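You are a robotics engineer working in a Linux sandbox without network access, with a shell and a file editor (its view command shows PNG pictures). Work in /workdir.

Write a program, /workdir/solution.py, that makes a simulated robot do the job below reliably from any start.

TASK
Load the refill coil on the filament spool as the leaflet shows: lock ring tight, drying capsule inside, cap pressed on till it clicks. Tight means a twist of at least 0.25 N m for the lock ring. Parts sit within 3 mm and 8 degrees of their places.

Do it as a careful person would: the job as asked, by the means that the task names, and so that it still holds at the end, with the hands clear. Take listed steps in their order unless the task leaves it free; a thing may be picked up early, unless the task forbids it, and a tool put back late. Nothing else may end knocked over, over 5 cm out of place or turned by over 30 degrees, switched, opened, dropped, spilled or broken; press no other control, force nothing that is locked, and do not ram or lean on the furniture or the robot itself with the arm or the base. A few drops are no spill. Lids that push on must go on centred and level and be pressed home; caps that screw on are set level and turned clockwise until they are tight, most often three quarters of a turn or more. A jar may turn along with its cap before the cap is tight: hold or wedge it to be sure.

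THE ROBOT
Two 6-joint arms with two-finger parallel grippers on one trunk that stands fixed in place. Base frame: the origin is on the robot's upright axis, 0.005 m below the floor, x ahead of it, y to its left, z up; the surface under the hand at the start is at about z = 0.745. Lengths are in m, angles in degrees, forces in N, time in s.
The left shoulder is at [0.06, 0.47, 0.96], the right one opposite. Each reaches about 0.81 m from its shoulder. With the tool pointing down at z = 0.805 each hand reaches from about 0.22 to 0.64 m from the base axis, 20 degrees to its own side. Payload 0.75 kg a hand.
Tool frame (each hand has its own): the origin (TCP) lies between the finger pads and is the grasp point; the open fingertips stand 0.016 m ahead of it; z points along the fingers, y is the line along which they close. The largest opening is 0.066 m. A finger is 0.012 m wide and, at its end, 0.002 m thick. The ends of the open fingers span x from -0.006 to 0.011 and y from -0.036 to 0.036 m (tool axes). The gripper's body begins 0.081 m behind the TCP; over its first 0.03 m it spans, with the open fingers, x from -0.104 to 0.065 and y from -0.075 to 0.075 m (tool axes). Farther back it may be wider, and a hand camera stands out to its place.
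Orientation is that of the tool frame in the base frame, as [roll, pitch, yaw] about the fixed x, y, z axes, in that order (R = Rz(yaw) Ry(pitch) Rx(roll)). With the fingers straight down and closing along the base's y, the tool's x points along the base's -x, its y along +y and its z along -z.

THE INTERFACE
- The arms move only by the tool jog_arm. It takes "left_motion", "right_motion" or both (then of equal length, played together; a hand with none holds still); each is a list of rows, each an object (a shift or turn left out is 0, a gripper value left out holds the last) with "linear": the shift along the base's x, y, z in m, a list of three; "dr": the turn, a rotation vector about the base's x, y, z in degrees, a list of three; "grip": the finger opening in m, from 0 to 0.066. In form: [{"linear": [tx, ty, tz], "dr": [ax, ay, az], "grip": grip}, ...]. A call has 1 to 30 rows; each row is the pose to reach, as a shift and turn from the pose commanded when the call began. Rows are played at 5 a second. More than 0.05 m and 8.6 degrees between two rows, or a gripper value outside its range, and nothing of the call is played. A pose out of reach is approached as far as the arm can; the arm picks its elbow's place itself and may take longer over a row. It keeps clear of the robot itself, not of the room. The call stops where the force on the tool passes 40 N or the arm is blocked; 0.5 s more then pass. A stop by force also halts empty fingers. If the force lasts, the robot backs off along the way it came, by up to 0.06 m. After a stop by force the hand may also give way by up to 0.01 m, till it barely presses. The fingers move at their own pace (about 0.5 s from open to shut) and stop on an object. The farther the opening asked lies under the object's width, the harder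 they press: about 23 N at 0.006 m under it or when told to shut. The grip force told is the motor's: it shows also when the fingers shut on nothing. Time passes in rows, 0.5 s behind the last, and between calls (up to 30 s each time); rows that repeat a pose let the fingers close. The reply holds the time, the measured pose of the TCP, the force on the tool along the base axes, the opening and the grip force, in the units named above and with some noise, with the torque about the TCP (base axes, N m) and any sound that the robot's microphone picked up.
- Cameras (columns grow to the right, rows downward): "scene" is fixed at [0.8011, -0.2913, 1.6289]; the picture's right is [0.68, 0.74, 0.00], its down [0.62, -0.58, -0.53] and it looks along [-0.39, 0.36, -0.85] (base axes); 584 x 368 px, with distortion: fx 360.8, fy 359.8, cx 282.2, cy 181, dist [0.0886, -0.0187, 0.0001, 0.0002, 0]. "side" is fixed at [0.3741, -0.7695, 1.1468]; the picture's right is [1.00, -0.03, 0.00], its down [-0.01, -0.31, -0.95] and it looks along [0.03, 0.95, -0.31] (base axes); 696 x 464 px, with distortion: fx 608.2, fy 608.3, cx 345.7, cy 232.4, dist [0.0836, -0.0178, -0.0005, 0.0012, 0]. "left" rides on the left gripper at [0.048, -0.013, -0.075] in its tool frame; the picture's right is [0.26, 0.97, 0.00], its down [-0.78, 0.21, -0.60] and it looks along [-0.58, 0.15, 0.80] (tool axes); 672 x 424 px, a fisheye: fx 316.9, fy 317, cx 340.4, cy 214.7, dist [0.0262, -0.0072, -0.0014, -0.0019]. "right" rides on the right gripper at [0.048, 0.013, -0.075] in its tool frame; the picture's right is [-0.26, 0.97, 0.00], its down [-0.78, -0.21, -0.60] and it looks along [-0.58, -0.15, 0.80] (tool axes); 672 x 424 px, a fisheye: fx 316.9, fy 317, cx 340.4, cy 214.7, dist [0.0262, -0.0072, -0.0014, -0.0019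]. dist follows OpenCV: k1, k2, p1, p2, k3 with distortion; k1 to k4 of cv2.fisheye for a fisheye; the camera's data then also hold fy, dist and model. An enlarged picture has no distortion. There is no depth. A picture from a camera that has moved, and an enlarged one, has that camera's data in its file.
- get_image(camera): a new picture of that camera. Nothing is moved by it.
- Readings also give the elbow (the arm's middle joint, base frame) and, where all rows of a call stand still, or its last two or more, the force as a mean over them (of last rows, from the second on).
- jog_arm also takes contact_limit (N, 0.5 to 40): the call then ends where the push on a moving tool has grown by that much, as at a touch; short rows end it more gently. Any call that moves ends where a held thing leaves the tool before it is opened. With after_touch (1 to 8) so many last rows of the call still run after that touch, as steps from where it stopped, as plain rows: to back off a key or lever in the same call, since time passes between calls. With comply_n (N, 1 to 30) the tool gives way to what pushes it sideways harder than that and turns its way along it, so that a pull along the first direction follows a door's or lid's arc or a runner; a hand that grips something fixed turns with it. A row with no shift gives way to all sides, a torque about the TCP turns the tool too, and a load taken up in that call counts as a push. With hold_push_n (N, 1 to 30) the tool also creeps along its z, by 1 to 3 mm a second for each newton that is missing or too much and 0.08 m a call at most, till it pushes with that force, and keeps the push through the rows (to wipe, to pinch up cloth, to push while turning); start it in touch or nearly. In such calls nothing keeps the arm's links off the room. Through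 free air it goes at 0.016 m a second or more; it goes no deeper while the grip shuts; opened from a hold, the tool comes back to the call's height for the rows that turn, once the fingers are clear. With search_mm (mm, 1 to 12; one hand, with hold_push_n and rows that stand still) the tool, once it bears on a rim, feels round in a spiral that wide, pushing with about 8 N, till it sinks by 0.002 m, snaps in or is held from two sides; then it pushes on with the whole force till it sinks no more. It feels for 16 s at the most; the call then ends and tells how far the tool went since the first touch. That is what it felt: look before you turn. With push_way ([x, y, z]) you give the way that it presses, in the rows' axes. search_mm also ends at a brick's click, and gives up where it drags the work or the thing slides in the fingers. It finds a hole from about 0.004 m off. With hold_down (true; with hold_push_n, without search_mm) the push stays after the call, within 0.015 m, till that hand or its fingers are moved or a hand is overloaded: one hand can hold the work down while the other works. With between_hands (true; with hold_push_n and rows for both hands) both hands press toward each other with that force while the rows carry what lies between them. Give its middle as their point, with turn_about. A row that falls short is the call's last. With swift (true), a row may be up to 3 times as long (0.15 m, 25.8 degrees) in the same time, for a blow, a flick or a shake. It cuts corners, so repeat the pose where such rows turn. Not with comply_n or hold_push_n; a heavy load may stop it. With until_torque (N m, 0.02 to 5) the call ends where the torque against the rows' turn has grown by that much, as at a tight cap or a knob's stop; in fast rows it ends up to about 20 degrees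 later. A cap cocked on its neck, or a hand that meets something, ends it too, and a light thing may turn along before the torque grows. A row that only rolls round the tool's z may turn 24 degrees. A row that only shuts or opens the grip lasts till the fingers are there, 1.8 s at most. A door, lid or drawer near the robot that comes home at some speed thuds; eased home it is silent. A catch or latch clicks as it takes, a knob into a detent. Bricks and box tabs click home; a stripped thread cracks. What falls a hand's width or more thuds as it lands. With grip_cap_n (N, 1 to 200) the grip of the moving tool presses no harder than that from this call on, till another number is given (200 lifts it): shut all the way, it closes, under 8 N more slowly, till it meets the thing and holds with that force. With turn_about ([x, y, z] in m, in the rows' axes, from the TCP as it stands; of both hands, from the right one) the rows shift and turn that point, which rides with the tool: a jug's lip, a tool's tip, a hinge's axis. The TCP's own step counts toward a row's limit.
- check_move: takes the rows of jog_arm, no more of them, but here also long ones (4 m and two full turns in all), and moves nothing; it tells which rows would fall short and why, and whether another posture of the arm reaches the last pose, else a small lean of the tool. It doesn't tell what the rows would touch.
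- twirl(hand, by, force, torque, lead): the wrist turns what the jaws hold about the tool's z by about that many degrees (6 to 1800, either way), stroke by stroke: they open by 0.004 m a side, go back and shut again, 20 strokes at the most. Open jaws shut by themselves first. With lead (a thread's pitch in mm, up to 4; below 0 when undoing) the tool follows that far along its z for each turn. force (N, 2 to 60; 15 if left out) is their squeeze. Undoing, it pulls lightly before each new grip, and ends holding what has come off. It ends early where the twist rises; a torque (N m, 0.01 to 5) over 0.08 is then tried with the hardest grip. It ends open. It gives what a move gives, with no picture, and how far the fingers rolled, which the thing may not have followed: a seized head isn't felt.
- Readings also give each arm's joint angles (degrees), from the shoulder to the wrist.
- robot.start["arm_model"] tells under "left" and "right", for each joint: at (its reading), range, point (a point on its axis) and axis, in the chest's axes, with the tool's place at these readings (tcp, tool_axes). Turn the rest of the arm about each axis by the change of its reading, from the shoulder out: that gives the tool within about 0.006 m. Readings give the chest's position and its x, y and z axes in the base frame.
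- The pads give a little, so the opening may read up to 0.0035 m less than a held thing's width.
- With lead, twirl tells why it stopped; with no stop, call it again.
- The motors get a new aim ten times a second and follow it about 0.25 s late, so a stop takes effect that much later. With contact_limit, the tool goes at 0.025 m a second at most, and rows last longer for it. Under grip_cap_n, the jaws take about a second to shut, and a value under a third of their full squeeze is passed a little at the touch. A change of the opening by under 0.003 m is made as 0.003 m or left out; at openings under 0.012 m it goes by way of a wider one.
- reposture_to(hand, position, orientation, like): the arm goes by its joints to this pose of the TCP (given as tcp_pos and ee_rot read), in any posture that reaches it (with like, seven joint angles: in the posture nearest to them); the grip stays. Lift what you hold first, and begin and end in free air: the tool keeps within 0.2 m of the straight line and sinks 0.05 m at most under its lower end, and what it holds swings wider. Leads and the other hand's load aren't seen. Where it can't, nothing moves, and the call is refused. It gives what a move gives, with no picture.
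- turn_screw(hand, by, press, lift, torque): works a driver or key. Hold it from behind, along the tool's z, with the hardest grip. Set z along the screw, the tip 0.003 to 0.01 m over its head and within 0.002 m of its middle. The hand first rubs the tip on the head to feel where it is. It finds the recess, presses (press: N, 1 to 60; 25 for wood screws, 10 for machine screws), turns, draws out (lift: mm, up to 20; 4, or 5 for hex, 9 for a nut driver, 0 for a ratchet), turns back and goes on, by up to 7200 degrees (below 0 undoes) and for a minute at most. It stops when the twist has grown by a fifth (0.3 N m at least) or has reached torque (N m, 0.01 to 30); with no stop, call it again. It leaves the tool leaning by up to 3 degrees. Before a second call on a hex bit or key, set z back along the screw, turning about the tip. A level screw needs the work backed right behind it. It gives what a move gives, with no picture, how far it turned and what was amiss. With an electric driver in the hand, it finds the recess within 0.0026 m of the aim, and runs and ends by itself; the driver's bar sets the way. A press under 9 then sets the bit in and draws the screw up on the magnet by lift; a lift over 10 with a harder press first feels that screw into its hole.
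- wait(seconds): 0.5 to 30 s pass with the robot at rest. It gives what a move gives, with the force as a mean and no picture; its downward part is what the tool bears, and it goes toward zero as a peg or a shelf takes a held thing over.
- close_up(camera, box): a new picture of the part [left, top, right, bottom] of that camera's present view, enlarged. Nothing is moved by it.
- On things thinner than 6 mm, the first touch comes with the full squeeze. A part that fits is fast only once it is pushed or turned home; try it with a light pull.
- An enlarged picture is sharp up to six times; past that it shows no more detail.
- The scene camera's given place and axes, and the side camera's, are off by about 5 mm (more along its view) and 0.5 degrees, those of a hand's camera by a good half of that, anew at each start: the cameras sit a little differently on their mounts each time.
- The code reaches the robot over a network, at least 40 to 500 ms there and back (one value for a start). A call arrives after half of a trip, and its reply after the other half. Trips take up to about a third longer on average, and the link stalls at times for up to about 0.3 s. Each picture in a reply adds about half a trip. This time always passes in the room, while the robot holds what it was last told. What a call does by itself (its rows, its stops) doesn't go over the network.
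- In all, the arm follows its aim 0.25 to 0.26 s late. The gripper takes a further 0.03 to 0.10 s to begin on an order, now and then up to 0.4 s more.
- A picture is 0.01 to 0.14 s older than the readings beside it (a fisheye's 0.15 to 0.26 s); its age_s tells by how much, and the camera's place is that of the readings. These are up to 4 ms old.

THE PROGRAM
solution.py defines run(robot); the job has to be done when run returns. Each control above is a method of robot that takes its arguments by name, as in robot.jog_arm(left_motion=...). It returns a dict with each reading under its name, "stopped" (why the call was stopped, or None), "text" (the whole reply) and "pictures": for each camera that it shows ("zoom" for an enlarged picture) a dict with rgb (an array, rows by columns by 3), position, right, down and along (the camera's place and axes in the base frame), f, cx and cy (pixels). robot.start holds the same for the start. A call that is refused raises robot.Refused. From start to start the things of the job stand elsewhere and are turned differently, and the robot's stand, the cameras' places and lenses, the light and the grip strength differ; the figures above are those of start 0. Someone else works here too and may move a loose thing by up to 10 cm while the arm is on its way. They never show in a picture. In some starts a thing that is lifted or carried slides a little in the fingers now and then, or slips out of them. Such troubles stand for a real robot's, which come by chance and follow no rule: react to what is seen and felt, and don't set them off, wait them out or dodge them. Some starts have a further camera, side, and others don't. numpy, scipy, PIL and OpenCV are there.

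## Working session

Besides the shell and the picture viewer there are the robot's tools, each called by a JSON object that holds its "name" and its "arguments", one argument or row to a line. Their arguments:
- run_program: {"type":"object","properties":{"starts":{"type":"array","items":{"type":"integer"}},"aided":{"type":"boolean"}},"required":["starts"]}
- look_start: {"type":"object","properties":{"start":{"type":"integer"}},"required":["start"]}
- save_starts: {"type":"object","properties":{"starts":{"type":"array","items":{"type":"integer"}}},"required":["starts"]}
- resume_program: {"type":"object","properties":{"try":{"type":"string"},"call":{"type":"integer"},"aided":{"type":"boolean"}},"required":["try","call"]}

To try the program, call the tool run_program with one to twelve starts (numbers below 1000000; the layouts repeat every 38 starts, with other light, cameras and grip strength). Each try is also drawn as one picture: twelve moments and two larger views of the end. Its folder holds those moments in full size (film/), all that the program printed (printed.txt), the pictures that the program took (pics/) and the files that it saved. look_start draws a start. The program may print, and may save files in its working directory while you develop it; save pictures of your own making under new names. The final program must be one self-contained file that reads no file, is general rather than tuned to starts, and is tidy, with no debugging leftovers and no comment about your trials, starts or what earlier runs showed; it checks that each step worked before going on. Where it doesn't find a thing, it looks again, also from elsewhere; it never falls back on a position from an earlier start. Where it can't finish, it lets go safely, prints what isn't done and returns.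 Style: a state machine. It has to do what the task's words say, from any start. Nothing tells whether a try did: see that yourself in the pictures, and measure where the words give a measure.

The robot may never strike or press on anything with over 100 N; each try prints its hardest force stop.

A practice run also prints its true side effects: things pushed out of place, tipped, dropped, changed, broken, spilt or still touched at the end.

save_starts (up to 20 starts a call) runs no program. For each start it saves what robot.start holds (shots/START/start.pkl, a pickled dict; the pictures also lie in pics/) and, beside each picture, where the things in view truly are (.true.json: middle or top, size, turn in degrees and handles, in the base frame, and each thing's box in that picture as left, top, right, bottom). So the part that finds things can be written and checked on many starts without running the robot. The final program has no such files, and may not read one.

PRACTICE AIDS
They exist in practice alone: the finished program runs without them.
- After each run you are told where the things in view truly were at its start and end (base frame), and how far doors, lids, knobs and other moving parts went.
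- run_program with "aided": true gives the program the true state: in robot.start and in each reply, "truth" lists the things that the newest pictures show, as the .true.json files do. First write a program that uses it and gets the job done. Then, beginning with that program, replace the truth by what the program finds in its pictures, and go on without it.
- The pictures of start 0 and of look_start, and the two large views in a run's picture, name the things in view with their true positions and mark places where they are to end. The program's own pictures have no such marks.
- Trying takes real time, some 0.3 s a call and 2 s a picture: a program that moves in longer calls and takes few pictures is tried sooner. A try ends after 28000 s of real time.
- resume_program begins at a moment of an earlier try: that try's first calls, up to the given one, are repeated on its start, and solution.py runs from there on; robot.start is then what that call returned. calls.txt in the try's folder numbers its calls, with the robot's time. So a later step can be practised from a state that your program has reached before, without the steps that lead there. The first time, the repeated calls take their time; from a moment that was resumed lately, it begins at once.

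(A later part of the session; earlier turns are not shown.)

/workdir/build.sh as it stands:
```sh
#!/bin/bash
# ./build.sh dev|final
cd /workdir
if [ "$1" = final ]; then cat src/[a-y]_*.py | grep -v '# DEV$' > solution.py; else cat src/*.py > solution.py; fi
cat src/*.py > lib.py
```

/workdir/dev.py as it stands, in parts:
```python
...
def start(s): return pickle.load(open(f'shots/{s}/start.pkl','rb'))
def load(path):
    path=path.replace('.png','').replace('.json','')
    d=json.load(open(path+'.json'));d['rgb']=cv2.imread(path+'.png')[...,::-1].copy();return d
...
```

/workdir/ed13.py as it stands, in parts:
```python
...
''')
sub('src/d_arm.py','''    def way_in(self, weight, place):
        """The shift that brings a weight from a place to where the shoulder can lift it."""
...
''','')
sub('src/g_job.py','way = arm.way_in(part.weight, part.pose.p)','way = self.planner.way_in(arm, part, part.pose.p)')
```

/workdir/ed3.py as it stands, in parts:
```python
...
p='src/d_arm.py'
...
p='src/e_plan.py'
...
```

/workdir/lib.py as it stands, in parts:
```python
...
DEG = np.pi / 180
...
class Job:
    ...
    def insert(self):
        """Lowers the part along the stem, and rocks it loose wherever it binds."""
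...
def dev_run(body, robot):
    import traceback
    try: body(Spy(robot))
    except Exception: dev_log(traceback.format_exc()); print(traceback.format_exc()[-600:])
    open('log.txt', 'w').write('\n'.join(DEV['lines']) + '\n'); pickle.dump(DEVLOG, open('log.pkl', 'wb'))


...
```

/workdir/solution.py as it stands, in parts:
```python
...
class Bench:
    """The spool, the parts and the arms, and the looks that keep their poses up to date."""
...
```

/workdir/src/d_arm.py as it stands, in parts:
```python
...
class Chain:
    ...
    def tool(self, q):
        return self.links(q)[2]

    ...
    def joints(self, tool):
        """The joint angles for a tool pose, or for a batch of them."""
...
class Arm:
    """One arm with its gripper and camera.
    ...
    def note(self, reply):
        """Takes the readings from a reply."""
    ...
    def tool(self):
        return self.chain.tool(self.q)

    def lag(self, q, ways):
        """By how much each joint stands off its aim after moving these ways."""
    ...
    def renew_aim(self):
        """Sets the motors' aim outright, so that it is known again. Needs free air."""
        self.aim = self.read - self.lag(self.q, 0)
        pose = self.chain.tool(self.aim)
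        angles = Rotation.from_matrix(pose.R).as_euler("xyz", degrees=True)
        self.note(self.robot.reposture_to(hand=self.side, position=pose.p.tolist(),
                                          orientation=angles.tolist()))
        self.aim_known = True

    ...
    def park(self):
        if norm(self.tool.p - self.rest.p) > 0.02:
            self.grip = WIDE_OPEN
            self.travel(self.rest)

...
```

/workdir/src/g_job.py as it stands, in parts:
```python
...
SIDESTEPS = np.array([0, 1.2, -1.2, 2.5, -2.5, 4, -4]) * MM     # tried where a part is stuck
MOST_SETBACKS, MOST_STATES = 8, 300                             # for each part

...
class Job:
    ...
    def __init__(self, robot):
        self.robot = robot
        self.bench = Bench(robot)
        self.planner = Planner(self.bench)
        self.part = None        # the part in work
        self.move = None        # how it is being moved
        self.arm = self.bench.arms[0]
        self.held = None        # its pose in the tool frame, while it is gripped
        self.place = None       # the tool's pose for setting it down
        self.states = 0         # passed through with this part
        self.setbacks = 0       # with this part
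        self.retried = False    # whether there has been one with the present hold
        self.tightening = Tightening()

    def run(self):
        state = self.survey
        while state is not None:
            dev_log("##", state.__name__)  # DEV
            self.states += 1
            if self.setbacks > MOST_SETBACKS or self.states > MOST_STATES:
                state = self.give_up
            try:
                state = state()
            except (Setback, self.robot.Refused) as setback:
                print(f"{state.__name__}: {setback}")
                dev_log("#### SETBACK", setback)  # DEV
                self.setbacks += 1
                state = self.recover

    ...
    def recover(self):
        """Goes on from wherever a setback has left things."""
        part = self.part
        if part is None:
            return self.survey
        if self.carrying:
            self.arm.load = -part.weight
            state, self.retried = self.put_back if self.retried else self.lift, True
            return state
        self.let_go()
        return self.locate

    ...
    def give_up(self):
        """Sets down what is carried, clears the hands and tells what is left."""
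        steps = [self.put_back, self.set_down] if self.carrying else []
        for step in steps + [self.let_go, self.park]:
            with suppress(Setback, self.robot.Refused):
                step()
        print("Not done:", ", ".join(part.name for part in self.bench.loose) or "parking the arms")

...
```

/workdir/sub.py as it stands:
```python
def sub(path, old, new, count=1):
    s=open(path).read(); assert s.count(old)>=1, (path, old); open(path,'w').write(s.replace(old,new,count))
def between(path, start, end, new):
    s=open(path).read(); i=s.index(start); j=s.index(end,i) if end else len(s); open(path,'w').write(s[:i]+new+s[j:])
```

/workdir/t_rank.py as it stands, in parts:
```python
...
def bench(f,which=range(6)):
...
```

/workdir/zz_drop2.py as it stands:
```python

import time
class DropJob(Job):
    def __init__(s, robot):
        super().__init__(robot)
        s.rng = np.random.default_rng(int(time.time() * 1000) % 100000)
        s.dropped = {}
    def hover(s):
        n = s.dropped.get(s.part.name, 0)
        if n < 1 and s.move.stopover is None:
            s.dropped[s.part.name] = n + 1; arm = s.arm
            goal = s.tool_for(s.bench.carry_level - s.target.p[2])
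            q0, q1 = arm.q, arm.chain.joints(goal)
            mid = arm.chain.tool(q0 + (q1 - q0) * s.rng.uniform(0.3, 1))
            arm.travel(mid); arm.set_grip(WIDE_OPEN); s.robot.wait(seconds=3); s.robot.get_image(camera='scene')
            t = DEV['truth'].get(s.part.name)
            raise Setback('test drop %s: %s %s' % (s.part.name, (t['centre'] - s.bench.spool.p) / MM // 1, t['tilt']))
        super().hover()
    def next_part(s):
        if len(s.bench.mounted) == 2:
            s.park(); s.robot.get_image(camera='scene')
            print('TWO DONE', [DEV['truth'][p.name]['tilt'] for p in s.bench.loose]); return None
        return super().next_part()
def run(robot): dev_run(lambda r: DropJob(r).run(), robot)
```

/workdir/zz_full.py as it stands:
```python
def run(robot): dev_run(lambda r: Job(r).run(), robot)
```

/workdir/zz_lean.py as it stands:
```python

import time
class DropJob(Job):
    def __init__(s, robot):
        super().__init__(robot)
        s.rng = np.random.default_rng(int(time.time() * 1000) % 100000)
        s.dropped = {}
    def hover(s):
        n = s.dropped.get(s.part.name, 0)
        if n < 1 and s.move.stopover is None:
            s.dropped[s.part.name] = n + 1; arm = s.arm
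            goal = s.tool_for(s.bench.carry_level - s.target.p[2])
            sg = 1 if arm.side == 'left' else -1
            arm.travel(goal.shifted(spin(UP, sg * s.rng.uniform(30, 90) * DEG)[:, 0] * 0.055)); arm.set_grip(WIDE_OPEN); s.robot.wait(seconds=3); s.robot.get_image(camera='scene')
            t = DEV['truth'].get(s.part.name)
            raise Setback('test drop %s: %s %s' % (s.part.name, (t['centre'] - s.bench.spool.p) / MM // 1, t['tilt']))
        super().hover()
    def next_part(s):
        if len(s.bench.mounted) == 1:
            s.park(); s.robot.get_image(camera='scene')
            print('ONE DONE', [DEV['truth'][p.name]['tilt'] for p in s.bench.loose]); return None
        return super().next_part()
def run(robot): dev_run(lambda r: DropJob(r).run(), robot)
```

```bash
cd /workdir && grep -n "==\|SETBACK\|!!\|width\|## \(lift\|draw\|put\|carry\)" runs/036_start198/log.txt | cut -c1-200 | head -40; python3 - <<'E'
import pickle,numpy as np
np.set_printoptions(precision=1,suppress=True,linewidth=200)
L=pickle.load(open('/workdir/runs/036_start198/log.pkl','rb'))
for side,aim,read,off,r,c in L:
    if side=='left' and c>200: print(c,np.degrees(aim),np.degrees(read),np.round(r['left_tcp_pos'],2),r['left_force'],str(r['stopped'])[:20])
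E
```

```text
82: 95 == refill coil left cost 3.033 tilt 43.235 [-13.86  51.42  73.22 -53.98  28.4   50.15] from [631.86 194.03 744.34] [ 0. -0.  1.]
95:105 #### SETBACK the refill coil is not where it was
115:127 == refill coil left cost 2.651 tilt 43.235 [-11.73  49.87  76.5  -56.58  46.12  73.26] from [555.43 200.07 744.21] [ 0. -0.  1.]
129:141    width 39.8 off [-0.06 -0.11  1.47]
130:141 ## draw_in
131:141 ## lift
134:144 ## carry
135:148 #### SETBACK test drop refill coil: [13. 62. 65.] 45
155:171 == refill coil left cost 7.895 tilt 43.235 [-38.93  54.55  52.74  -3.16  26.04 -33.67] from [615.86  29.9  792.54] [0.16 0.68 0.71]
169:185    width 37.6 off [ 0.7   1.41 -0.23]
170:185 ## draw_in
171:185 ## lift
172:186    !! 323.7 left stopped in row 7 (left hand): the held thing left the tool; the commanded pose is now the measured one ['stopped in row 7 (left hand): the held thing left the tool; the comman
173:186 #### SETBACK the left arm stopped: stopped in row 7 (left hand): the held thing left the tool; the commanded pose is now the measured one
193:210 == refill coil left cost 10.009 tilt 56.941 [-28.87  63.42  44.54 -29.16  37.24 -36.82] from [633.85  14.67 794.33] [0.57 0.45 0.69]
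207:224    width 37.2 off [-0.84  1.    0.38]
208:224 ## draw_in
209:224 ## lift
212:228 ## carry
213:230    !! 416.2 left stopped in row 15 (left hand): the arm was blocked; the commanded pose is now the measured one ['stopped in row 15 (left hand): the arm was blocked; the commanded pose is now 
214:230 #### SETBACK the left arm stopped: stopped in row 15 (left hand): the arm was blocked; the commanded pose is now the measured one
216:230 ## lift
219:234 ## carry
220:234 #### SETBACK the refill coil cannot be set down as it is held
222:234 ## put_back
230:246    !! 477.2 left stopped in row 30 (left hand): the arm was blocked; the commanded pose is now the measured one ['stopped in row 30 (left hand): the arm was blocked; the commanded pose is now 
231:246 #### SETBACK the left arm stopped: stopped in row 30 (left hand): the arm was blocked; the commanded pose is now the measured one
234:250    !! 489.6 left stopped in row 26 (left hand): the arm was blocked; the commanded pose is now the measured one ['stopped in row 26 (left hand): the arm was blocked; the commanded pose is now 
235:250 #### SETBACK the left arm stopped: stopped in row 26 (left hand): the arm was blocked; the commanded pose is now the measured one
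238:254    !! 502.1 left stopped in row 27 (left hand): the arm was blocked; the commanded pose is now the measured one ['stopped in row 27 (left hand): the arm was blocked; the commanded pose is now 
239:254 #### SETBACK the left arm stopped: stopped in row 27 (left hand): the arm was blocked; the commanded pose is now the measured one
242:258    !! 515.2 left stopped in row 28 (left hand): the arm was blocked; the commanded pose is now the measured one ['stopped in row 28 (left hand): the arm was blocked; the commanded pose is now 
243:258 #### SETBACK the left arm stopped: stopped in row 28 (left hand): the arm was blocked; the commanded pose is now the measured one
245:262    !! 528.4 left stopped in row 27 (left hand): the arm was blocked; the commanded pose is now the measured one ['stopped in row 27 (left hand): the arm was blocked; the commanded pose is now 
211 [-41.6  48.7  48.7   3.   42.8   1.7] [-41.6  49.2  49.5   2.7  43.5   2. ] [0.6 0.  0.9] [-5.1, 5.0, 0.8] None
212 [-42.9  50.1  47.1   3.9  42.2  -0.4] [-42.8  50.8  47.6   3.7  42.9  -0. ] [0.6 0.  0.9] [-4.3, 4.4, 1.0] None
217 [-26.6  37.6  69.1 -28.5  38.6 -32.4] [-26.6  39.8  69.2 -28.6  38.9 -32. ] [0.6 0.1 0.9] [5.6, -2.6, -0.7] None
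219 [-27.7  63.3  38.1 -23.5  44.  -38.8] [-27.5  63.8  38.9 -24.   44.1 -38.1] [0.7 0.1 0.8] [-7.6, 4.0, 1.0] None
221 [-29.7  60.2  45.3 -25.4  38.  -37.3] [-29.6  62.9  45.  -24.4  38.6 -38.2] [0.6 0.1 0.8] [8.3, -4.2, -2.2] None
223 [-29.6  62.7  44.6 -26.7  38.7 -35.3] [-29.6  63.1  45.2 -26.6  38.7 -35.3] [0.6 0.1 0.8] [-0.9, 1.6, 0.8] None
224 [-29.6  62.7  44.6 -26.7  38.7 -35.3] [-29.6  63.6  45.2 -26.6  38.6 -34.8] [0.6 0.1 0.8] [1.7, -0.4, 2.1] None
225 [-29.5  61.5  25.2 -26.9  38.3 -35.6] [-29.6  65.1  26.3 -26.4  38.7 -34.8] [0.7 0.1 0.9] [10.1, -4.7, -6.9] None
226 [-29.4  60.7  25.3   3.8  91.3 -65.4] [-29.8  64.9  26.3   3.6  90.8 -64.9] [0.6 0.2 0.8] [13.7, -8.2, -6.0] None
229 [-29.8  64.6  19.5   3.4  96.  -64.9] [-29.8  65.7  22.8   3.8  94.7 -64.9] [0.6 0.2 0.8] [-1.7, 1.2, -5.7] None
230 [-41.9  51.9  44.   19.2  40.9 -31.2] [-37.1  63.7  37.8  14.3  57.2 -40.7] [0.6 0.1 0.8] [4.1, -2.6, -2.6] stopped in row 15 (l
231 [-37.1  61.7  25.2  14.2  57.  -41.2] [-37.   66.3  19.1  13.9  59.9 -39.1] [0.7 0.1 0.9] [3.9, -3.5, -4.8] None
232 [-37.2  60.8  26.    3.5  91.2 -30.1] [-37.1  65.4  20.9   4.   93.7 -29.7] [0.5 0.1 0.8] [3.3, -3.0, -6.5] None
235 [-37.1  62.4  20.4   3.8  93.7 -29.7] [-37.   65.7  13.5   4.1  97.2 -29.3] [0.6 0.1 0.9] [-1.8, 1.7, -3.0] None
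237 [-29.4  55.3  43.9 -23.5  43.8 -40.2] [-31.   68.7   7.3 -10.8  77.3 -53.3] [0.6 0.1 0.9] [21.2, -12.6, 7.9] None
238 [-29.3  60.5  45.2 -25.9  39.8 -36.7] [-30.6  68.7   7.3 -11.9  77.6 -53. ] [0.6 0.1 0.9] [20.7, -12.6, 8.6] None
239 [-29.3  60.9  45.2 -26.2  39.5 -36.4] [-30.2  68.7   7.3 -13.1  77.7 -52.4] [0.6 0.1 0.9] [21.3, -13.2, 8.4] None
240 [-29.3  61.1  45.3 -26.4  39.1 -36.1] [-29.9  68.7   7.2 -13.8  77.9 -52.2] [0.6 0.1 0.9] [20.6, -12.6, 9.2] None
241 [-29.8  60.6  46.9 -25.9  37.4 -37.1] [-29.6  68.7   7.2 -14.4  78.4 -52. ] [0.6 0.1 0.9] [21.6, -11.7, 8.2] None
242 [-29.5  52.2  40.2 -20.6  50.1 -44.3] [-29.5  68.7   7.2 -15.9  73.4 -51.5] [0.6 0.1 0.9] [22.2, -11.9, 7.9] None
243 [-29.4  66.    7.1 -15.9  73.7 -51.3] [-29.4  68.1   8.4 -15.5  75.1 -51.5] [0.6 0.1 0.9] [6.3, -3.6, -0.7] None
244 [-29.4  66.    7.1 -15.9  73.7 -51.3] [-29.3  68.    8.5 -15.7  74.  -51.4] [0.6 0.1 0.9] [0.9, -1.0, -1.6] None
245 [-29.2  66.1   8.4 -15.8  74.  -51.3] [-29.4  68.2   9.  -15.6  73.9 -51.4] [0.6 0.1 0.9] [-1.0, 0.4, -2.9] None
246 [ 15.2 -14.4 119.9 -38.3  72.3  93.2] [  5.6  57.6   3.5 -40.9 126.9  47.6] [0.6 0.4 1.1] [12.5, 1.2, 8.5] stopped in row 30 (l
247 [  5.7  47.3  19.9 -37.2 120.5  54.3] [  5.7  56.    4.2 -40.3 126.7  48.8] [0.6 0.4 1.1] [1.0, -0.1, -1.3] None
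248 [  5.7  47.3  19.9 -37.2 120.5  54.3] [  5.6  53.3   9.1 -38.9 125.   51.1] [0.6 0.4 1.1] [-0.3, -0.2, -1.8] None
250 [ 15.3 -14.6 120.2 -38.2  72.3  93.6] [  9.2  53.7   3.2 -47.4 126.7  49.3] [0.6 0.4 1.1] [4.9, 0.1, 4.2] stopped in row 26 (l
251 [  9.3  43.2  20.2 -43.2 120.8  57. ] [  9.1  51.3   4.1 -46.8 126.7  50.2] [0.6 0.4 1.1] [3.2, 0.7, 1.8] None
252 [  9.3  43.2  20.2 -43.2 120.8  57. ] [  9.2  51.3   3.6 -46.9 126.7  49.9] [0.6 0.4 1.1] [2.6, 0.7, 2.2] None
254 [ 15.3 -14.6 120.2 -37.9  72.3  93.6] [ 10.6  50.    2.8 -50.8 125.4  47.5] [0.6 0.4 1.1] [6.9, 2.1, 6.8] stopped in row 27 (l
255 [ 10.7  39.2  20.6 -46.4 119.6  55.8] [ 10.6  48.2   4.3 -50.3 125.2  48.7] [0.6 0.4 1.1] [-3.2, -1.0, -4.1] None
256 [ 10.7  39.2  20.6 -46.4 119.6  55.8] [ 10.6  48.3   3.7 -50.3 125.3  48.6] [0.6 0.4 1.1] [-3.0, -0.5, -3.9] None
258 [ 15.3 -14.6 120.2 -37.9  72.3  93.6] [ 11.5  46.3   2.6 -52.9 123.2  45.9] [0.6 0.4 1.2] [4.8, 1.7, 4.7] stopped in row 28 (l
259 [ 11.7  35.3  20.8 -48.6 117.5  54.5] [ 11.5  46.    2.5 -52.7 123.3  46.4] [0.5 0.4 1.2] [3.6, 0.4, 1.3] None
260 [ 11.7  35.3  20.8 -48.6 117.5  54.5] [ 11.5  46.    2.5 -52.7 123.3  46.3] [0.5 0.4 1.2] [4.2, 0.4, 2.2] None
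262 [ 15.3 -14.6 120.2 -37.9  72.3  93.6] [ 12.3  44.2   2.5 -54.2 121.2  44.7] [0.5 0.4 1.2] [1.7, 0.1, 1.8] stopped in row 27 (l
```

```bash
cd /workdir && python3 - <<'E'
from sub import sub
sub('src/d_arm.py','''        """Sets the motors' aim outright, so that it is known again. Needs free air."""
        self.aim = self.read - self.lag(self.q, 0)
        pose = self.chain.tool(self.aim)
        angles = Rotation.from_matrix(pose.R).as_euler("xyz", degrees=True)
        self.note(self.robot.reposture_to(hand=self.side, position=pose.p.tolist(),
                                          orientation=angles.tolist()))
''','''        """Sets the motors' aim outright, with the elbow up and well bent. Needs free air."""
        self.aim = self.chain.joints(self.chain.tool(self.read)) - self.lag(self.q, 0)
        self.aim[1:3] += np.array([-0.7, 1]) * max(self.chain.LOWEST[2] - self.aim[2], 0)
        pose = self.chain.tool(self.aim)
        angles = Rotation.from_matrix(pose.R).as_euler("xyz", degrees=True)
        posture = np.insert(self.aim * self.signs / DEG, 2, 0)
        self.note(self.robot.reposture_to(hand=self.side, position=pose.p.tolist(),
                                          orientation=angles.tolist(), like=posture.tolist()))
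''')
E
cat > src/zz_exp.py <<'E'
def body(r):
    a = Arm(r, 'left'); print(a.read / DEG); a.renew_aim(); print(a.aim / DEG, a.read / DEG); a.park(); print(a.read / DEG, a.tool.p - a.rest.p)
def run(robot):
    robot.start['pictures'] = {**robot.start.get('pictures', {}), **robot.get_image(camera='left')['pictures']}
    dev_run(body, robot)
E
./build.sh dev
```

```text
(no output)
```

{"name": "resume_program", "arguments": {
  "try": "036_start198",
  "call": 250,
  "aided": true
}}

```text
start 198: the program ran to its end; ended at 497 s after 3 calls; force stops 0; side effects: none; picture: runs/037_start198/film.png
truly, at the start (base frame, m): refill coil middle [0.629, 0.2, 0.765], turned 179.0 degrees; spool flange middle [0.587, -0.239, 0.756], turned -119.0 degrees; drying capsule middle [0.476, 0.114, 0.778], turned -96.0 degrees; lock ring middle [0.475, 0.042, 0.751], turned 66.0 degrees; stem cap middle [0.452, 0.177, 0.758], turned 115.0 degrees; work board middle [0.554, -0.004, 0.747], turned -96.0 degrees; spool half middle [0.599, -0.009, 0.787], turned -96.0 degrees
truly, at the end (base frame, m): refill coil middle [0.655, -0.003, 0.806], turned -100.0 degrees; spool flange middle [0.587, -0.239, 0.756], turned -119.0 degrees; drying capsule middle [0.476, 0.114, 0.778], turned -96.0 degrees; lock ring middle [0.475, 0.042, 0.751], turned 66.0 degrees; stem cap middle [0.452, 0.177, 0.758], turned 115.0 degrees
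[  9.2   53.72   3.21 -47.4  126.81  49.3 ]
[  9.2   37.98  28.   -43.5  121.05  56.23] [  9.14  39.91  28.1  -43.22 120.98  56.2 ]
[ 15.98 -13.31 119.07 -41.42  72.19  93.5 ] [0. 0. 0.]
```

```bash
cd /workdir && cp zz_full.py src/zz_exp.py && ./build.sh dev
```

```text
(no output)
```

{"name": "run_program", "arguments": {
  "starts": [266,267,268,271,274,277,282,284,287,290],
  "aided": true
}}

```text
start 266: the program ran to its end; ended at 1058 s after 555 calls; force stops 0; side effects: none; picture: runs/038_start266/film.png
truly, at the start (base frame, m): refill coil middle [0.446, 0.358, 0.777], turned -12.0 degrees; spool flange middle [0.541, -0.153, 0.768], turned -71.0 degrees; drying capsule middle [0.34, 0.167, 0.79], turned -85.0 degrees; lock ring middle [0.345, 0.047, 0.763], turned -85.0 degrees; stem cap middle [0.325, -0.138, 0.77], turned -12.0 degrees; spool half middle [0.484, 0.068, 0.798], turned -85.0 degrees; work board middle [0.439, 0.065, 0.759], turned -85.0 degrees
truly, at the end (base frame, m): refill coil middle [0.484, 0.065, 0.781], turned -42.0 degrees; spool flange middle [0.484, 0.064, 0.805], turned -31.0 degrees; drying capsule middle [0.484, 0.064, 0.82], turned -75.0 degrees; lock ring middle [0.483, 0.065, 0.824], turned -92.0 degrees; stem cap middle [0.483, 0.065, 0.847], turned 7.0 degrees
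The lock ring took a twist of 0.53 N m.
approach: the drying capsule is not where it was
The spool is loaded.

start 267: the program ran to its end; ended at 1264 s after 618 calls; force stops 0; side effects: none; picture: runs/038_start267/film.png
truly, at the start (base frame, m): refill coil middle [0.533, 0.284, 0.771], turned -119.0 degrees; spool flange middle [0.634, -0.142, 0.762], turned 116.0 degrees; drying capsule middle [0.467, 0.133, 0.784], turned 36.0 degrees; lock ring middle [0.451, 0.062, 0.757], turned -87.0 degrees; stem cap middle [0.38, 0.048, 0.764], turned -6.0 degrees; work board middle [0.545, 0.077, 0.753], turned -87.0 degrees; spool half middle [0.59, 0.08, 0.793], turned -87.0 degrees
truly, at the end (base frame, m): refill coil middle [0.582, 0.085, 0.775], turned -120.0 degrees; spool flange middle [0.582, 0.085, 0.799], turned 131.0 degrees; drying capsule middle [0.582, 0.085, 0.814], turned 44.0 degrees; lock ring middle [0.581, 0.085, 0.818], turned -144.0 degrees; stem cap middle [0.581, 0.085, 0.841], turned -7.0 degrees
grip: the spool flange is not where it was
The lock ring took a twist of 0.46 N m.
The spool is loaded.

start 268: the program ran to its end; ended at 969 s after 551 calls; force stops 0; side effects: none; picture: runs/038_start268/film.png
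truly, at the start (base frame, m): refill coil middle [0.506, 0.224, 0.761], turned -136.0 degrees; spool flange middle [0.488, -0.272, 0.753], turned 161.0 degrees; drying capsule middle [0.405, 0.066, 0.775], turned -75.0 degrees; lock ring middle [0.349, -0.091, 0.748], turned 93.0 degrees; stem cap middle [0.301, 0.08, 0.754], turned 127.0 degrees; work board middle [0.451, -0.049, 0.744], turned -95.0 degrees; spool half middle [0.496, -0.052, 0.783], turned -95.0 degrees
truly, at the end (base frame, m): refill coil middle [0.486, -0.056, 0.765], turned -126.0 degrees; spool flange middle [0.486, -0.056, 0.79], turned -174.0 degrees; drying capsule middle [0.486, -0.055, 0.805], turned -85.0 degrees; lock ring middle [0.486, -0.056, 0.809], turned 79.0 degrees; stem cap middle [0.486, -0.056, 0.831], turned 108.0 degrees
The lock ring took a twist of 0.59 N m.
The spool is loaded.

start 271: the program ran to its end; ended at 871 s after 560 calls; force stops 0; side effects: none; picture: runs/038_start271/film.png
truly, at the start (base frame, m): refill coil middle [0.375, 0.356, 0.767], turned -171.0 degrees; spool flange middle [0.438, -0.091, 0.758], turned 95.0 degrees; drying capsule middle [0.341, 0.181, 0.78], turned 129.0 degrees; lock ring middle [0.381, 0.065, 0.753], turned -90.0 degrees; stem cap middle [0.283, 0.186, 0.76], turned -95.0 degrees; work board middle [0.446, 0.135, 0.749], turned -83.0 degrees; spool half middle [0.491, 0.141, 0.789], turned -83.0 degrees
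truly, at the end (base frame, m): refill coil middle [0.489, 0.139, 0.771], turned 165.0 degrees; spool flange middle [0.489, 0.139, 0.795], turned 100.0 degrees; drying capsule middle [0.489, 0.138, 0.81], turned 138.0 degrees; lock ring middle [0.489, 0.139, 0.814], turned -127.0 degrees; stem cap middle [0.489, 0.139, 0.837], turned -111.0 degrees; spool half middle [0.489, 0.139, 0.789], turned -85.0 degrees; work board middle [0.446, 0.135, 0.749], turned -83.0 degrees
lift: the left arm stopped: stopped in row 9 (left hand): the held thing left the tool; the commanded pose is now the measured one
The lock ring took a twist of 0.62 N m.
The spool is loaded.

start 274: the program ran to its end; ended at 1116 s after 696 calls; force stops 0; side effects: none; picture: runs/038_start274/film.png
truly, at the start (base frame, m): refill coil middle [0.629, 0.2, 0.77], turned 179.0 degrees; spool flange middle [0.587, -0.239, 0.761], turned -119.0 degrees; drying capsule middle [0.476, 0.114, 0.783], turned -96.0 degrees; lock ring middle [0.475, 0.042, 0.756], turned 66.0 degrees; stem cap middle [0.452, 0.177, 0.763], turned 115.0 degrees; work board middle [0.554, -0.004, 0.752], turned -96.0 degrees; spool half middle [0.599, -0.009, 0.791], turned -96.0 degrees
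truly, at the end (base frame, m): refill coil middle [0.577, -0.024, 0.774], turned -178.0 degrees; spool flange middle [0.577, -0.024, 0.798], turned 173.0 degrees; drying capsule middle [0.578, -0.024, 0.813], turned -95.0 degrees; lock ring middle [0.578, -0.024, 0.817], turned 28.0 degrees; stem cap middle [0.578, -0.024, 0.84], turned -175.0 degrees
lift: the right arm stopped: stopped in row 6 (right hand): the held thing left the tool; the commanded pose is now the measured one
grip: the spool flange is not where it was
lift: the right arm stopped: stopped in row 8 (right hand): the held thing left the tool; the commanded pose is now the measured one
The lock ring took a twist of 0.46 N m.
The spool is loaded.

start 277: the program ran to its end; ended at 871 s after 548 calls; force stops 0; side effects: none; picture: runs/038_start277/film.png
truly, at the start (base frame, m): refill coil middle [0.591, 0.153, 0.77], turned 43.0 degrees; spool flange middle [0.607, -0.262, 0.762], turned 80.0 degrees; drying capsule middle [0.439, 0.051, 0.784], turned -85.0 degrees; lock ring middle [0.444, -0.069, 0.757], turned -85.0 degrees; stem cap middle [0.372, -0.236, 0.76], turned -103.0 degrees; work board middle [0.538, -0.051, 0.753], turned -85.0 degrees; spool half middle [0.582, -0.048, 0.792], turned -85.0 degrees
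truly, at the end (base frame, m): refill coil middle [0.579, -0.051, 0.774], turned 45.0 degrees; spool flange middle [0.579, -0.051, 0.799], turned 125.0 degrees; drying capsule middle [0.58, -0.051, 0.814], turned -102.0 degrees; lock ring middle [0.579, -0.051, 0.818], turned -129.0 degrees; stem cap middle [0.579, -0.051, 0.84], turned 148.0 degrees
The lock ring took a twist of 0.57 N m.
The spool is loaded.

start 282: the program ran to its end; ended at 1398 s after 719 calls; force stops 0; side effects: none; picture: runs/038_start282/film.png
truly, at the start (base frame, m): refill coil middle [0.527, 0.152, 0.763], turned 165.0 degrees; spool flange middle [0.514, -0.308, 0.755], turned -169.0 degrees; drying capsule middle [0.426, -0.086, 0.777], turned -68.0 degrees; lock ring middle [0.404, -0.142, 0.75], turned 6.0 degrees; stem cap middle [0.305, -0.217, 0.753], turned 11.0 degrees; work board middle [0.491, -0.1, 0.746], turned -92.0 degrees; spool half middle [0.536, -0.102, 0.785], turned -92.0 degrees
truly, at the end (base frame, m): refill coil middle [0.534, -0.153, 0.767], turned 119.0 degrees; spool flange middle [0.534, -0.153, 0.792], turned -155.0 degrees; drying capsule middle [0.535, -0.153, 0.807], turned -88.0 degrees; lock ring middle [0.534, -0.153, 0.811], turned -4.0 degrees; stem cap middle [0.534, -0.153, 0.833], turned -89.0 degrees; spool half middle [0.534, -0.153, 0.785], turned -97.0 degrees
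carry: the refill coil cannot be set down as it is held
carry: the refill coil cannot be set down as it is held
lift: the right arm stopped: stopped in row 8 (right hand): the arm was blocked; the commanded pose is now the measured one
lift: the right arm stopped: stopped in row 7 (right hand): the arm was blocked; the commanded pose is now the measured one
The lock ring took a twist of 0.60 N m.
The spool is loaded.

start 284: the program ran to its end; ended at 925 s after 596 calls; force stops 0; side effects: none; picture: runs/038_start284/film.png
truly, at the start (base frame, m): refill coil middle [0.548, 0.069, 0.758], turned -22.0 degrees; spool flange middle [0.525, -0.351, 0.75], turned -121.0 degrees; drying capsule middle [0.401, -0.058, 0.772], turned -7.0 degrees; lock ring middle [0.369, -0.128, 0.745], turned -94.0 degrees; stem cap middle [0.322, -0.211, 0.751], turned -22.0 degrees; work board middle [0.464, -0.125, 0.741], turned -94.0 degrees; spool half middle [0.509, -0.128, 0.78], turned -94.0 degrees
truly, at the end (base frame, m): refill coil middle [0.509, -0.128, 0.762], turned -74.0 degrees; spool flange middle [0.509, -0.128, 0.787], turned -105.0 degrees; drying capsule middle [0.51, -0.127, 0.802], turned -17.0 degrees; lock ring middle [0.509, -0.128, 0.806], turned -112.0 degrees; stem cap middle [0.509, -0.128, 0.829], turned 8.0 degrees; spool half middle [0.509, -0.128, 0.78], turned -97.0 degrees; work board middle [0.464, -0.125, 0.741], turned -94.0 degrees
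grip: the refill coil is not where it was
The lock ring took a twist of 0.57 N m.
The spool is loaded.

start 287: the program ran to its end; ended at 969 s after 537 calls; force stops 0; side effects: none; picture: runs/038_start287/film.png
truly, at the start (base frame, m): refill coil middle [0.436, 0.321, 0.778], turned -99.0 degrees; spool flange middle [0.482, -0.151, 0.769], turned -87.0 degrees; drying capsule middle [0.325, 0.077, 0.791], turned 96.0 degrees; lock ring middle [0.334, -0.012, 0.764], turned -23.0 degrees; stem cap middle [0.312, 0.191, 0.771], turned 68.0 degrees; work board middle [0.425, 0.041, 0.76], turned -87.0 degrees; spool half middle [0.47, 0.044, 0.8], turned -87.0 degrees; spool leaflet middle [0.747, -0.027, 0.882], turned -93.0 degrees
truly, at the end (base frame, m): refill coil middle [0.467, 0.047, 0.782], turned -131.0 degrees; spool flange middle [0.467, 0.047, 0.806], turned -58.0 degrees; drying capsule middle [0.467, 0.048, 0.821], turned 76.0 degrees; lock ring middle [0.466, 0.048, 0.825], turned -31.0 degrees; stem cap middle [0.466, 0.048, 0.848], turned 97.0 degrees
The lock ring took a twist of 0.48 N m.
The spool is loaded.

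start 290: the program ran to its end; ended at 1166 s after 614 calls; force stops 0; side effects: none; picture: runs/038_start290/film.png
truly, at the start (base frame, m): refill coil middle [0.541, 0.082, 0.774], turned -152.0 degrees; spool flange middle [0.561, -0.356, 0.765], turned -96.0 degrees; drying capsule middle [0.486, -0.115, 0.787], turned -102.0 degrees; lock ring middle [0.443, -0.206, 0.76], turned 20.0 degrees; stem cap middle [0.398, -0.289, 0.767], turned -129.0 degrees; work board middle [0.536, -0.157, 0.756], turned -96.0 degrees; spool half middle [0.581, -0.162, 0.796], turned -96.0 degrees
truly, at the end (base frame, m): refill coil middle [0.575, -0.167, 0.778], turned 132.0 degrees; spool flange middle [0.575, -0.167, 0.802], turned -77.0 degrees; drying capsule middle [0.576, -0.166, 0.817], turned -103.0 degrees; lock ring middle [0.575, -0.167, 0.821], turned 10.0 degrees; stem cap middle [0.575, -0.167, 0.844], turned -100.0 degrees; spool half middle [0.575, -0.167, 0.796], turned -100.0 degrees; work board middle [0.537, -0.157, 0.756], turned -96.0 degrees
lift: the right arm stopped: stopped in row 7 (right hand): the held thing left the tool; the commanded pose is now the measured one
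The lock ring took a twist of 0.61 N m.
The spool is loaded.
```

```bash
cd /workdir && grep -n "==\|SETBACK\|width\|## \(lift\|put\|carry\|set_down\)\|  f[0-9]* refill" runs/038_start282/log.txt | cut -c1-185 | head -56; grep "stack sup" runs/038_start282/log.txt | awk '{print $1,$(NF-4),$(NF-3)}' | uniq -f1 | head -6
```

```text
67: 75 == refill coil left cost 3.29 tilt 47.74 [-16.92  49.25  81.35 -66.76  45.3   84.56] from [515.63 150.29 742.59] [0.01 0.   1.  ]
79: 85   f049 refill coil sup 0.88 n 321 col 0.34 err 0.23 p [ 0.38 -0.32 -0.57] lean [0.29 0.09] T [0.527, 0.152, 0.763] 0 165.0
80: 87   f050 refill coil sup 0.93 n 393 col 0.37 err 0.11 p [ 0.22  0.45 -0.04] lean [ 0.38 -0.23] T [0.527, 0.152, 0.763] 0 165.0
81: 89    width 40.6 off [-1.23  0.41 -1.  ]
83: 89 ## lift
84: 91   f051 refill coil sup 0.90 n 327 col 0.29 err 0.11 p [-4.5   0.83  1.7 ] lean [3.49 2.55] T [0.522, 0.155, 0.859] 4 162.0
85: 92   f052 refill coil sup 0.89 n 325 col 0.30 err 0.11 p [-0.01 -0.    0.  ] lean [3.5  2.54] T [0.522, 0.155, 0.859] 4 162.0
86: 92 ## carry
87: 94   f053 refill coil sup 0.91 n 327 col 0.30 err 0.11 p [ 0.06  0.2  -0.19] lean [ 0.67 -0.92] T [0.534, -0.099, 0.863] 1 -158.0
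95:100 ## carry
96:100 #### SETBACK the refill coil cannot be set down as it is held
98:100 ## lift
99:103   f059 refill coil sup 0.93 n 331 col 0.36 err 0.11 p [ 0.22 -0.63 -0.59] lean [ 30.14 -27.78] T [0.394, -0.005, 0.909] 46 -158.0
100:103 ## carry
101:103 #### SETBACK the refill coil cannot be set down as it is held
103:103 ## put_back
104:104 ## set_down
142:149 == refill coil left cost 3.442 tilt 23.27 [-25.33  38.63  90.98 -22.51  32.07  -4.52] from [516.74 150.46 742.73] [0.01 0.01 1.  ] STOPOVER [359.4  107.   744.05] [0. 0. 1.]
153:158   f093 refill coil sup 0.87 n 488 col 0.44 err 0.06 p [ 0.15  0.43 -0.38] lean [0.09 0.26] T [0.527, 0.152, 0.763] 0 -179.0
154:160   f094 refill coil sup 0.89 n 408 col 0.46 err 0.06 p [ 0.21  0.06 -0.12] lean [0.06 0.32] T [0.527, 0.152, 0.763] 0 -179.0
155:162    width 39.8 off [-0.01  0.36 -0.05]
157:162 ## lift
158:164   f095 refill coil sup 0.92 n 339 col 0.54 err 0.08 p [-0.71 -3.13  3.19] lean [0.53 5.77] T [0.526, 0.153, 0.863] 6 -180.0
159:165   f096 refill coil sup 0.91 n 317 col 0.46 err 0.09 p [-0.01 -0.11 -0.17] lean [0.61 5.73] T [0.526, 0.153, 0.863] 6 -180.0
160:165 ## carry
161:167   f097 refill coil sup 0.83 n 286 col 0.45 err 0.09 p [ 0.14 -0.21  0.44] lean [-0.25 -0.21] T [0.369, 0.107, 0.864] 0 160.0
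162:167 ## set_down
198:210 == refill coil right cost 0.955 tilt 30.464 [ 69.42  49.93  70.16 -14.64  31.54 -11.48] from [358.98 102.94 743.77] [0.01 0.   1.  ]
210:220   f129 refill coil sup 0.91 n 503 col 0.46 err 0.07 p [0.51 0.32 0.05] lean [0.09 0.21] T [0.369, 0.105, 0.763] 0 159.0
211:222   f130 refill coil sup 0.94 n 397 col 0.52 err 0.08 p [ 0.25  0.08 -0.06] lean [0.04 0.21] T [0.369, 0.105, 0.763] 0 159.0
212:224    width 39.5 off [-0.92 -0.98 -0.33]
214:224 ## lift
216:225 #### SETBACK the right arm stopped: stopped in row 8 (right hand): the arm was blocked; the commanded pose is now the measured one
218:225 ## lift
220:226 #### SETBACK the right arm stopped: stopped in row 7 (right hand): the arm was blocked; the commanded pose is now the measured one
222:226 ## put_back
223:229 ## set_down
259:273 == refill coil right cost 1.179 tilt 26.658 [ 62.99  47.23  74.3   11.5   33.36 -65.46] from [363.12 101.03 743.44] [0.01 0.   1.  ]
271:283   f162 refill coil sup 0.90 n 518 col 0.46 err 0.06 p [0.3  0.42 0.32] lean [0.09 0.35] T [0.374, 0.103, 0.763] 0 -174.0
272:285   f163 refill coil sup 0.92 n 399 col 0.51 err 0.08 p [ 0.42  0.17 -0.2 ] lean [0.05 0.38] T [0.374, 0.103, 0.763] 0 -174.0
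273:288    width 40.0 off [-0.22 -0.09 -1.22]
275:288 ## lift
276:290   f164 refill coil sup 0.94 n 339 col 0.55 err 0.10 p [3.04 1.97 4.72] lean [-5.23 -1.99] T [0.373, 0.101, 0.866] 6 -175.0
277:291   f165 refill coil sup 0.94 n 342 col 0.55 err 0.10 p [0.   0.   0.03] lean [-5.29 -2.03] T [0.373, 0.101, 0.866] 6 -175.0
278:291 ## carry
279:293   f166 refill coil sup 0.92 n 332 col 0.51 err 0.10 p [ 0.12 -0.63 -0.22] lean [0.27 0.36] T [0.537, -0.152, 0.862] 0 125.0
291:303   f168 refill coil sup 0.87 n 282 col 0.50 err 0.10 p [-0.01 -1.15  0.92] lean [-1.16  1.07] T [0.538, -0.15, 0.769] 2 124.0
294:307   f169 refill coil sup 0.88 n 414 col 0.52 err 0.09 p [-1.04  0.25 -1.52] lean [ 0.03 -0.  ] T [0.539, -0.151, 0.767] 0 123.0
299:308 == spool flange right cost 0.063 tilt 15.0 [ 20.7   32.68 102.3   -0.55  29.69   1.93] from [ 505.4  -302.63  742.43] [-0. -0.  1.]
310:321    width 48.7 off [ 0.37 -0.56  0.53]
312:321 ## lift
314:323 ## carry
339:345 == lock ring right cost 0.149 tilt 15.0 [ 45.29  33.82 103.12  -3.49  28.07   9.99] from [ 395.71 -138.68  742.84] [ 0. -0.  1.]
350:358    width 52.9 off [-0.24 -0.67 -1.14]
352:358 ## lift
354:360 ## carry
8 [0.536, -0.102,
95 [0.538, -0.151,
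635 [0.534, -0.153,
```

```bash
cd /workdir && python3 - <<'E'
import pickle,numpy as np,glob,re
np.set_printoptions(precision=1,suppress=True,linewidth=200)
L=pickle.load(open('/workdir/runs/038_start282/log.pkl','rb'))
for side,aim,read,off,r,c in L:
    if side=='right' and (223<c<231 or 287<c<294): print(c,np.degrees(aim),np.degrees(read),np.array(r['right_tcp_pos'])*1000,r['right_force'],str(r['stopped'])[:20])
E
grep -l "blocked" runs/0[23]*/printed.txt | tr '\n' ' '
```

```text
224 [ 69.9  50.9  67.9 -17.   30.   -9.3] [ 70.   51.3  68.4 -16.7  30.2  -9.2] [303.9 116.5 783.9] [-2.1, -3.6, 8.3] None
225 [ 70.1  39.3  63.7 -12.9  42.7 -14.5] [ 70.2  50.2  67.  -13.3  38.6 -12.3] [296.8 102.8 790.6] [0.0, 1.1, -3.8] stopped in row 8 (ri
226 [ 70.2  39.5  61.5 -11.1  50.8 -15.9] [ 70.2  49.9  64.4 -11.6  45.3 -14.4] [294.1  95.9 799.3] [0.3, 0.9, -2.5] stopped in row 7 (ri
227 [ 70.2  40.5  58.5 -10.1  56.8 -17.2] [ 70.4  43.2  58.7 -10.2  56.5 -16.8] [294.7 100.7 892.8] [0.7, 2.4, -6.2] None
229 [ 62.3  34.8  72.2  13.5  40.5 -66.6] [ 62.3  38.1  72.2  13.5  41.4 -66.3] [316.  84. 883.] [4.4, 6.6, -5.8] None
230 [ 62.3  44.4  75.8  18.   29.7 -72.5] [ 62.2  45.2  76.1  17.4  30.3 -71.3] [316.8  82.5 801.4] [0.6, -0.3, -2.9] None
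288 [ 63.5  48.   72.5   8.7  31.1 -63.3] [ 63.5  48.5  72.9   8.6  31.4 -63.2] [319.2  84.9 781.6] [-1.0, -3.3, 9.1] None
289 [ 63.5  36.3  67.9   6.   44.8 -60.2] [ 63.6  39.4  69.3   6.2  44.8 -60.2] [317.8  83.2 880.1] [0.9, 1.6, -6.5] None
292 [ 41.7  27.4  83.4  -8.9  42.3 -12.9] [ 41.8  30.2  83.9  -8.7  42.6 -12.6] [ 487.9 -114.2  885.4] [5.6, 5.1, -6.0] None
runs/031_start176/printed.txt runs/036_start192/printed.txt runs/036_start198/printed.txt runs/038_start282/printed.txt 
```

```bash
cd /workdir && python3 - <<'E'
from sub import sub
sub('src/g_job.py','MOST_SETBACKS, MOST_STATES = 8, 300                             # for each part','MOST_SETBACKS, MOST_STATES = 12, 300                            # for each part')
sub('src/g_job.py','''        self.robot = robot
        self.bench = Bench(robot)''','''        self.troubles = (Setback, robot.Refused, np.linalg.LinAlgError)
        self.bench = Bench(robot)''')
sub('src/g_job.py','except (Setback, self.robot.Refused) as setback:','except self.troubles as setback:')
sub('src/g_job.py','with suppress(Setback, self.robot.Refused):','with suppress(*self.troubles):')
E
grep -n "self.robot" src/g_job.py; sed -i 's/s\.robot\./s.bench.arms[0].robot./g' zz_drop.py zz_drop2.py zz_lean.py; grep -n "options" src/*.py | cut -c1-150; ./build.sh final && python3 lint.py; wc -l solution.py; grep -n -i "dev\b\|dev_\|truth" solution.py
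```

```text
src/d_arm.py:146:    def send(self, aims, **options):
src/d_arm.py:155:            reply = self.robot.jog_arm(**{f"{self.side}_motion": rows}, **options)
src/d_arm.py:163:    def follow(self, path, free=True, **options):
src/d_arm.py:171:        self.send(aims + 2 * aims[-1:], **options)
src/d_arm.py:218:    def glide(self, goal, speed=0.05, free=True, point=(0, 0, 0), **options):
src/d_arm.py:225:        self.follow(self.sparing(path, goal.apply(point)), free, **options)
src/d_arm.py:253:    def set_grip(self, opening, **options):
src/d_arm.py:255:        self.send([self.aim] * 4, **options)
src/z_dev.py:4:np.set_printoptions(precision=2, suppress=True, linewidth=200)
unused ['_']
align UNDEFINED {'ON_BOARD'}
run UNDEFINED {'setback'}
1961 lines False False
1960 solution.py
```

```bash
cd /workdir && sed -i 's/, \*\*options)/)/' src/d_arm.py && python3 - <<'E'
from sub import sub
sub('src/g_job.py','''        if part is None:
            return self.survey
''','''        if part is None:
            return self.survey
        if part in self.bench.mounted:
            return self.next_part
''')
E
./build.sh final && python3 lint.py; grep -n "options" solution.py; python3 -c "import solution"; awk 'length>100' solution.py | wc -l; python3 -m pyflakes solution.py 2>&1 | head -3
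```

```text
unused ['_']
align UNDEFINED {'ON_BOARD'}
run UNDEFINED {'setback'}
1963 lines False False
0
python3.13: No module named pyflakes
```

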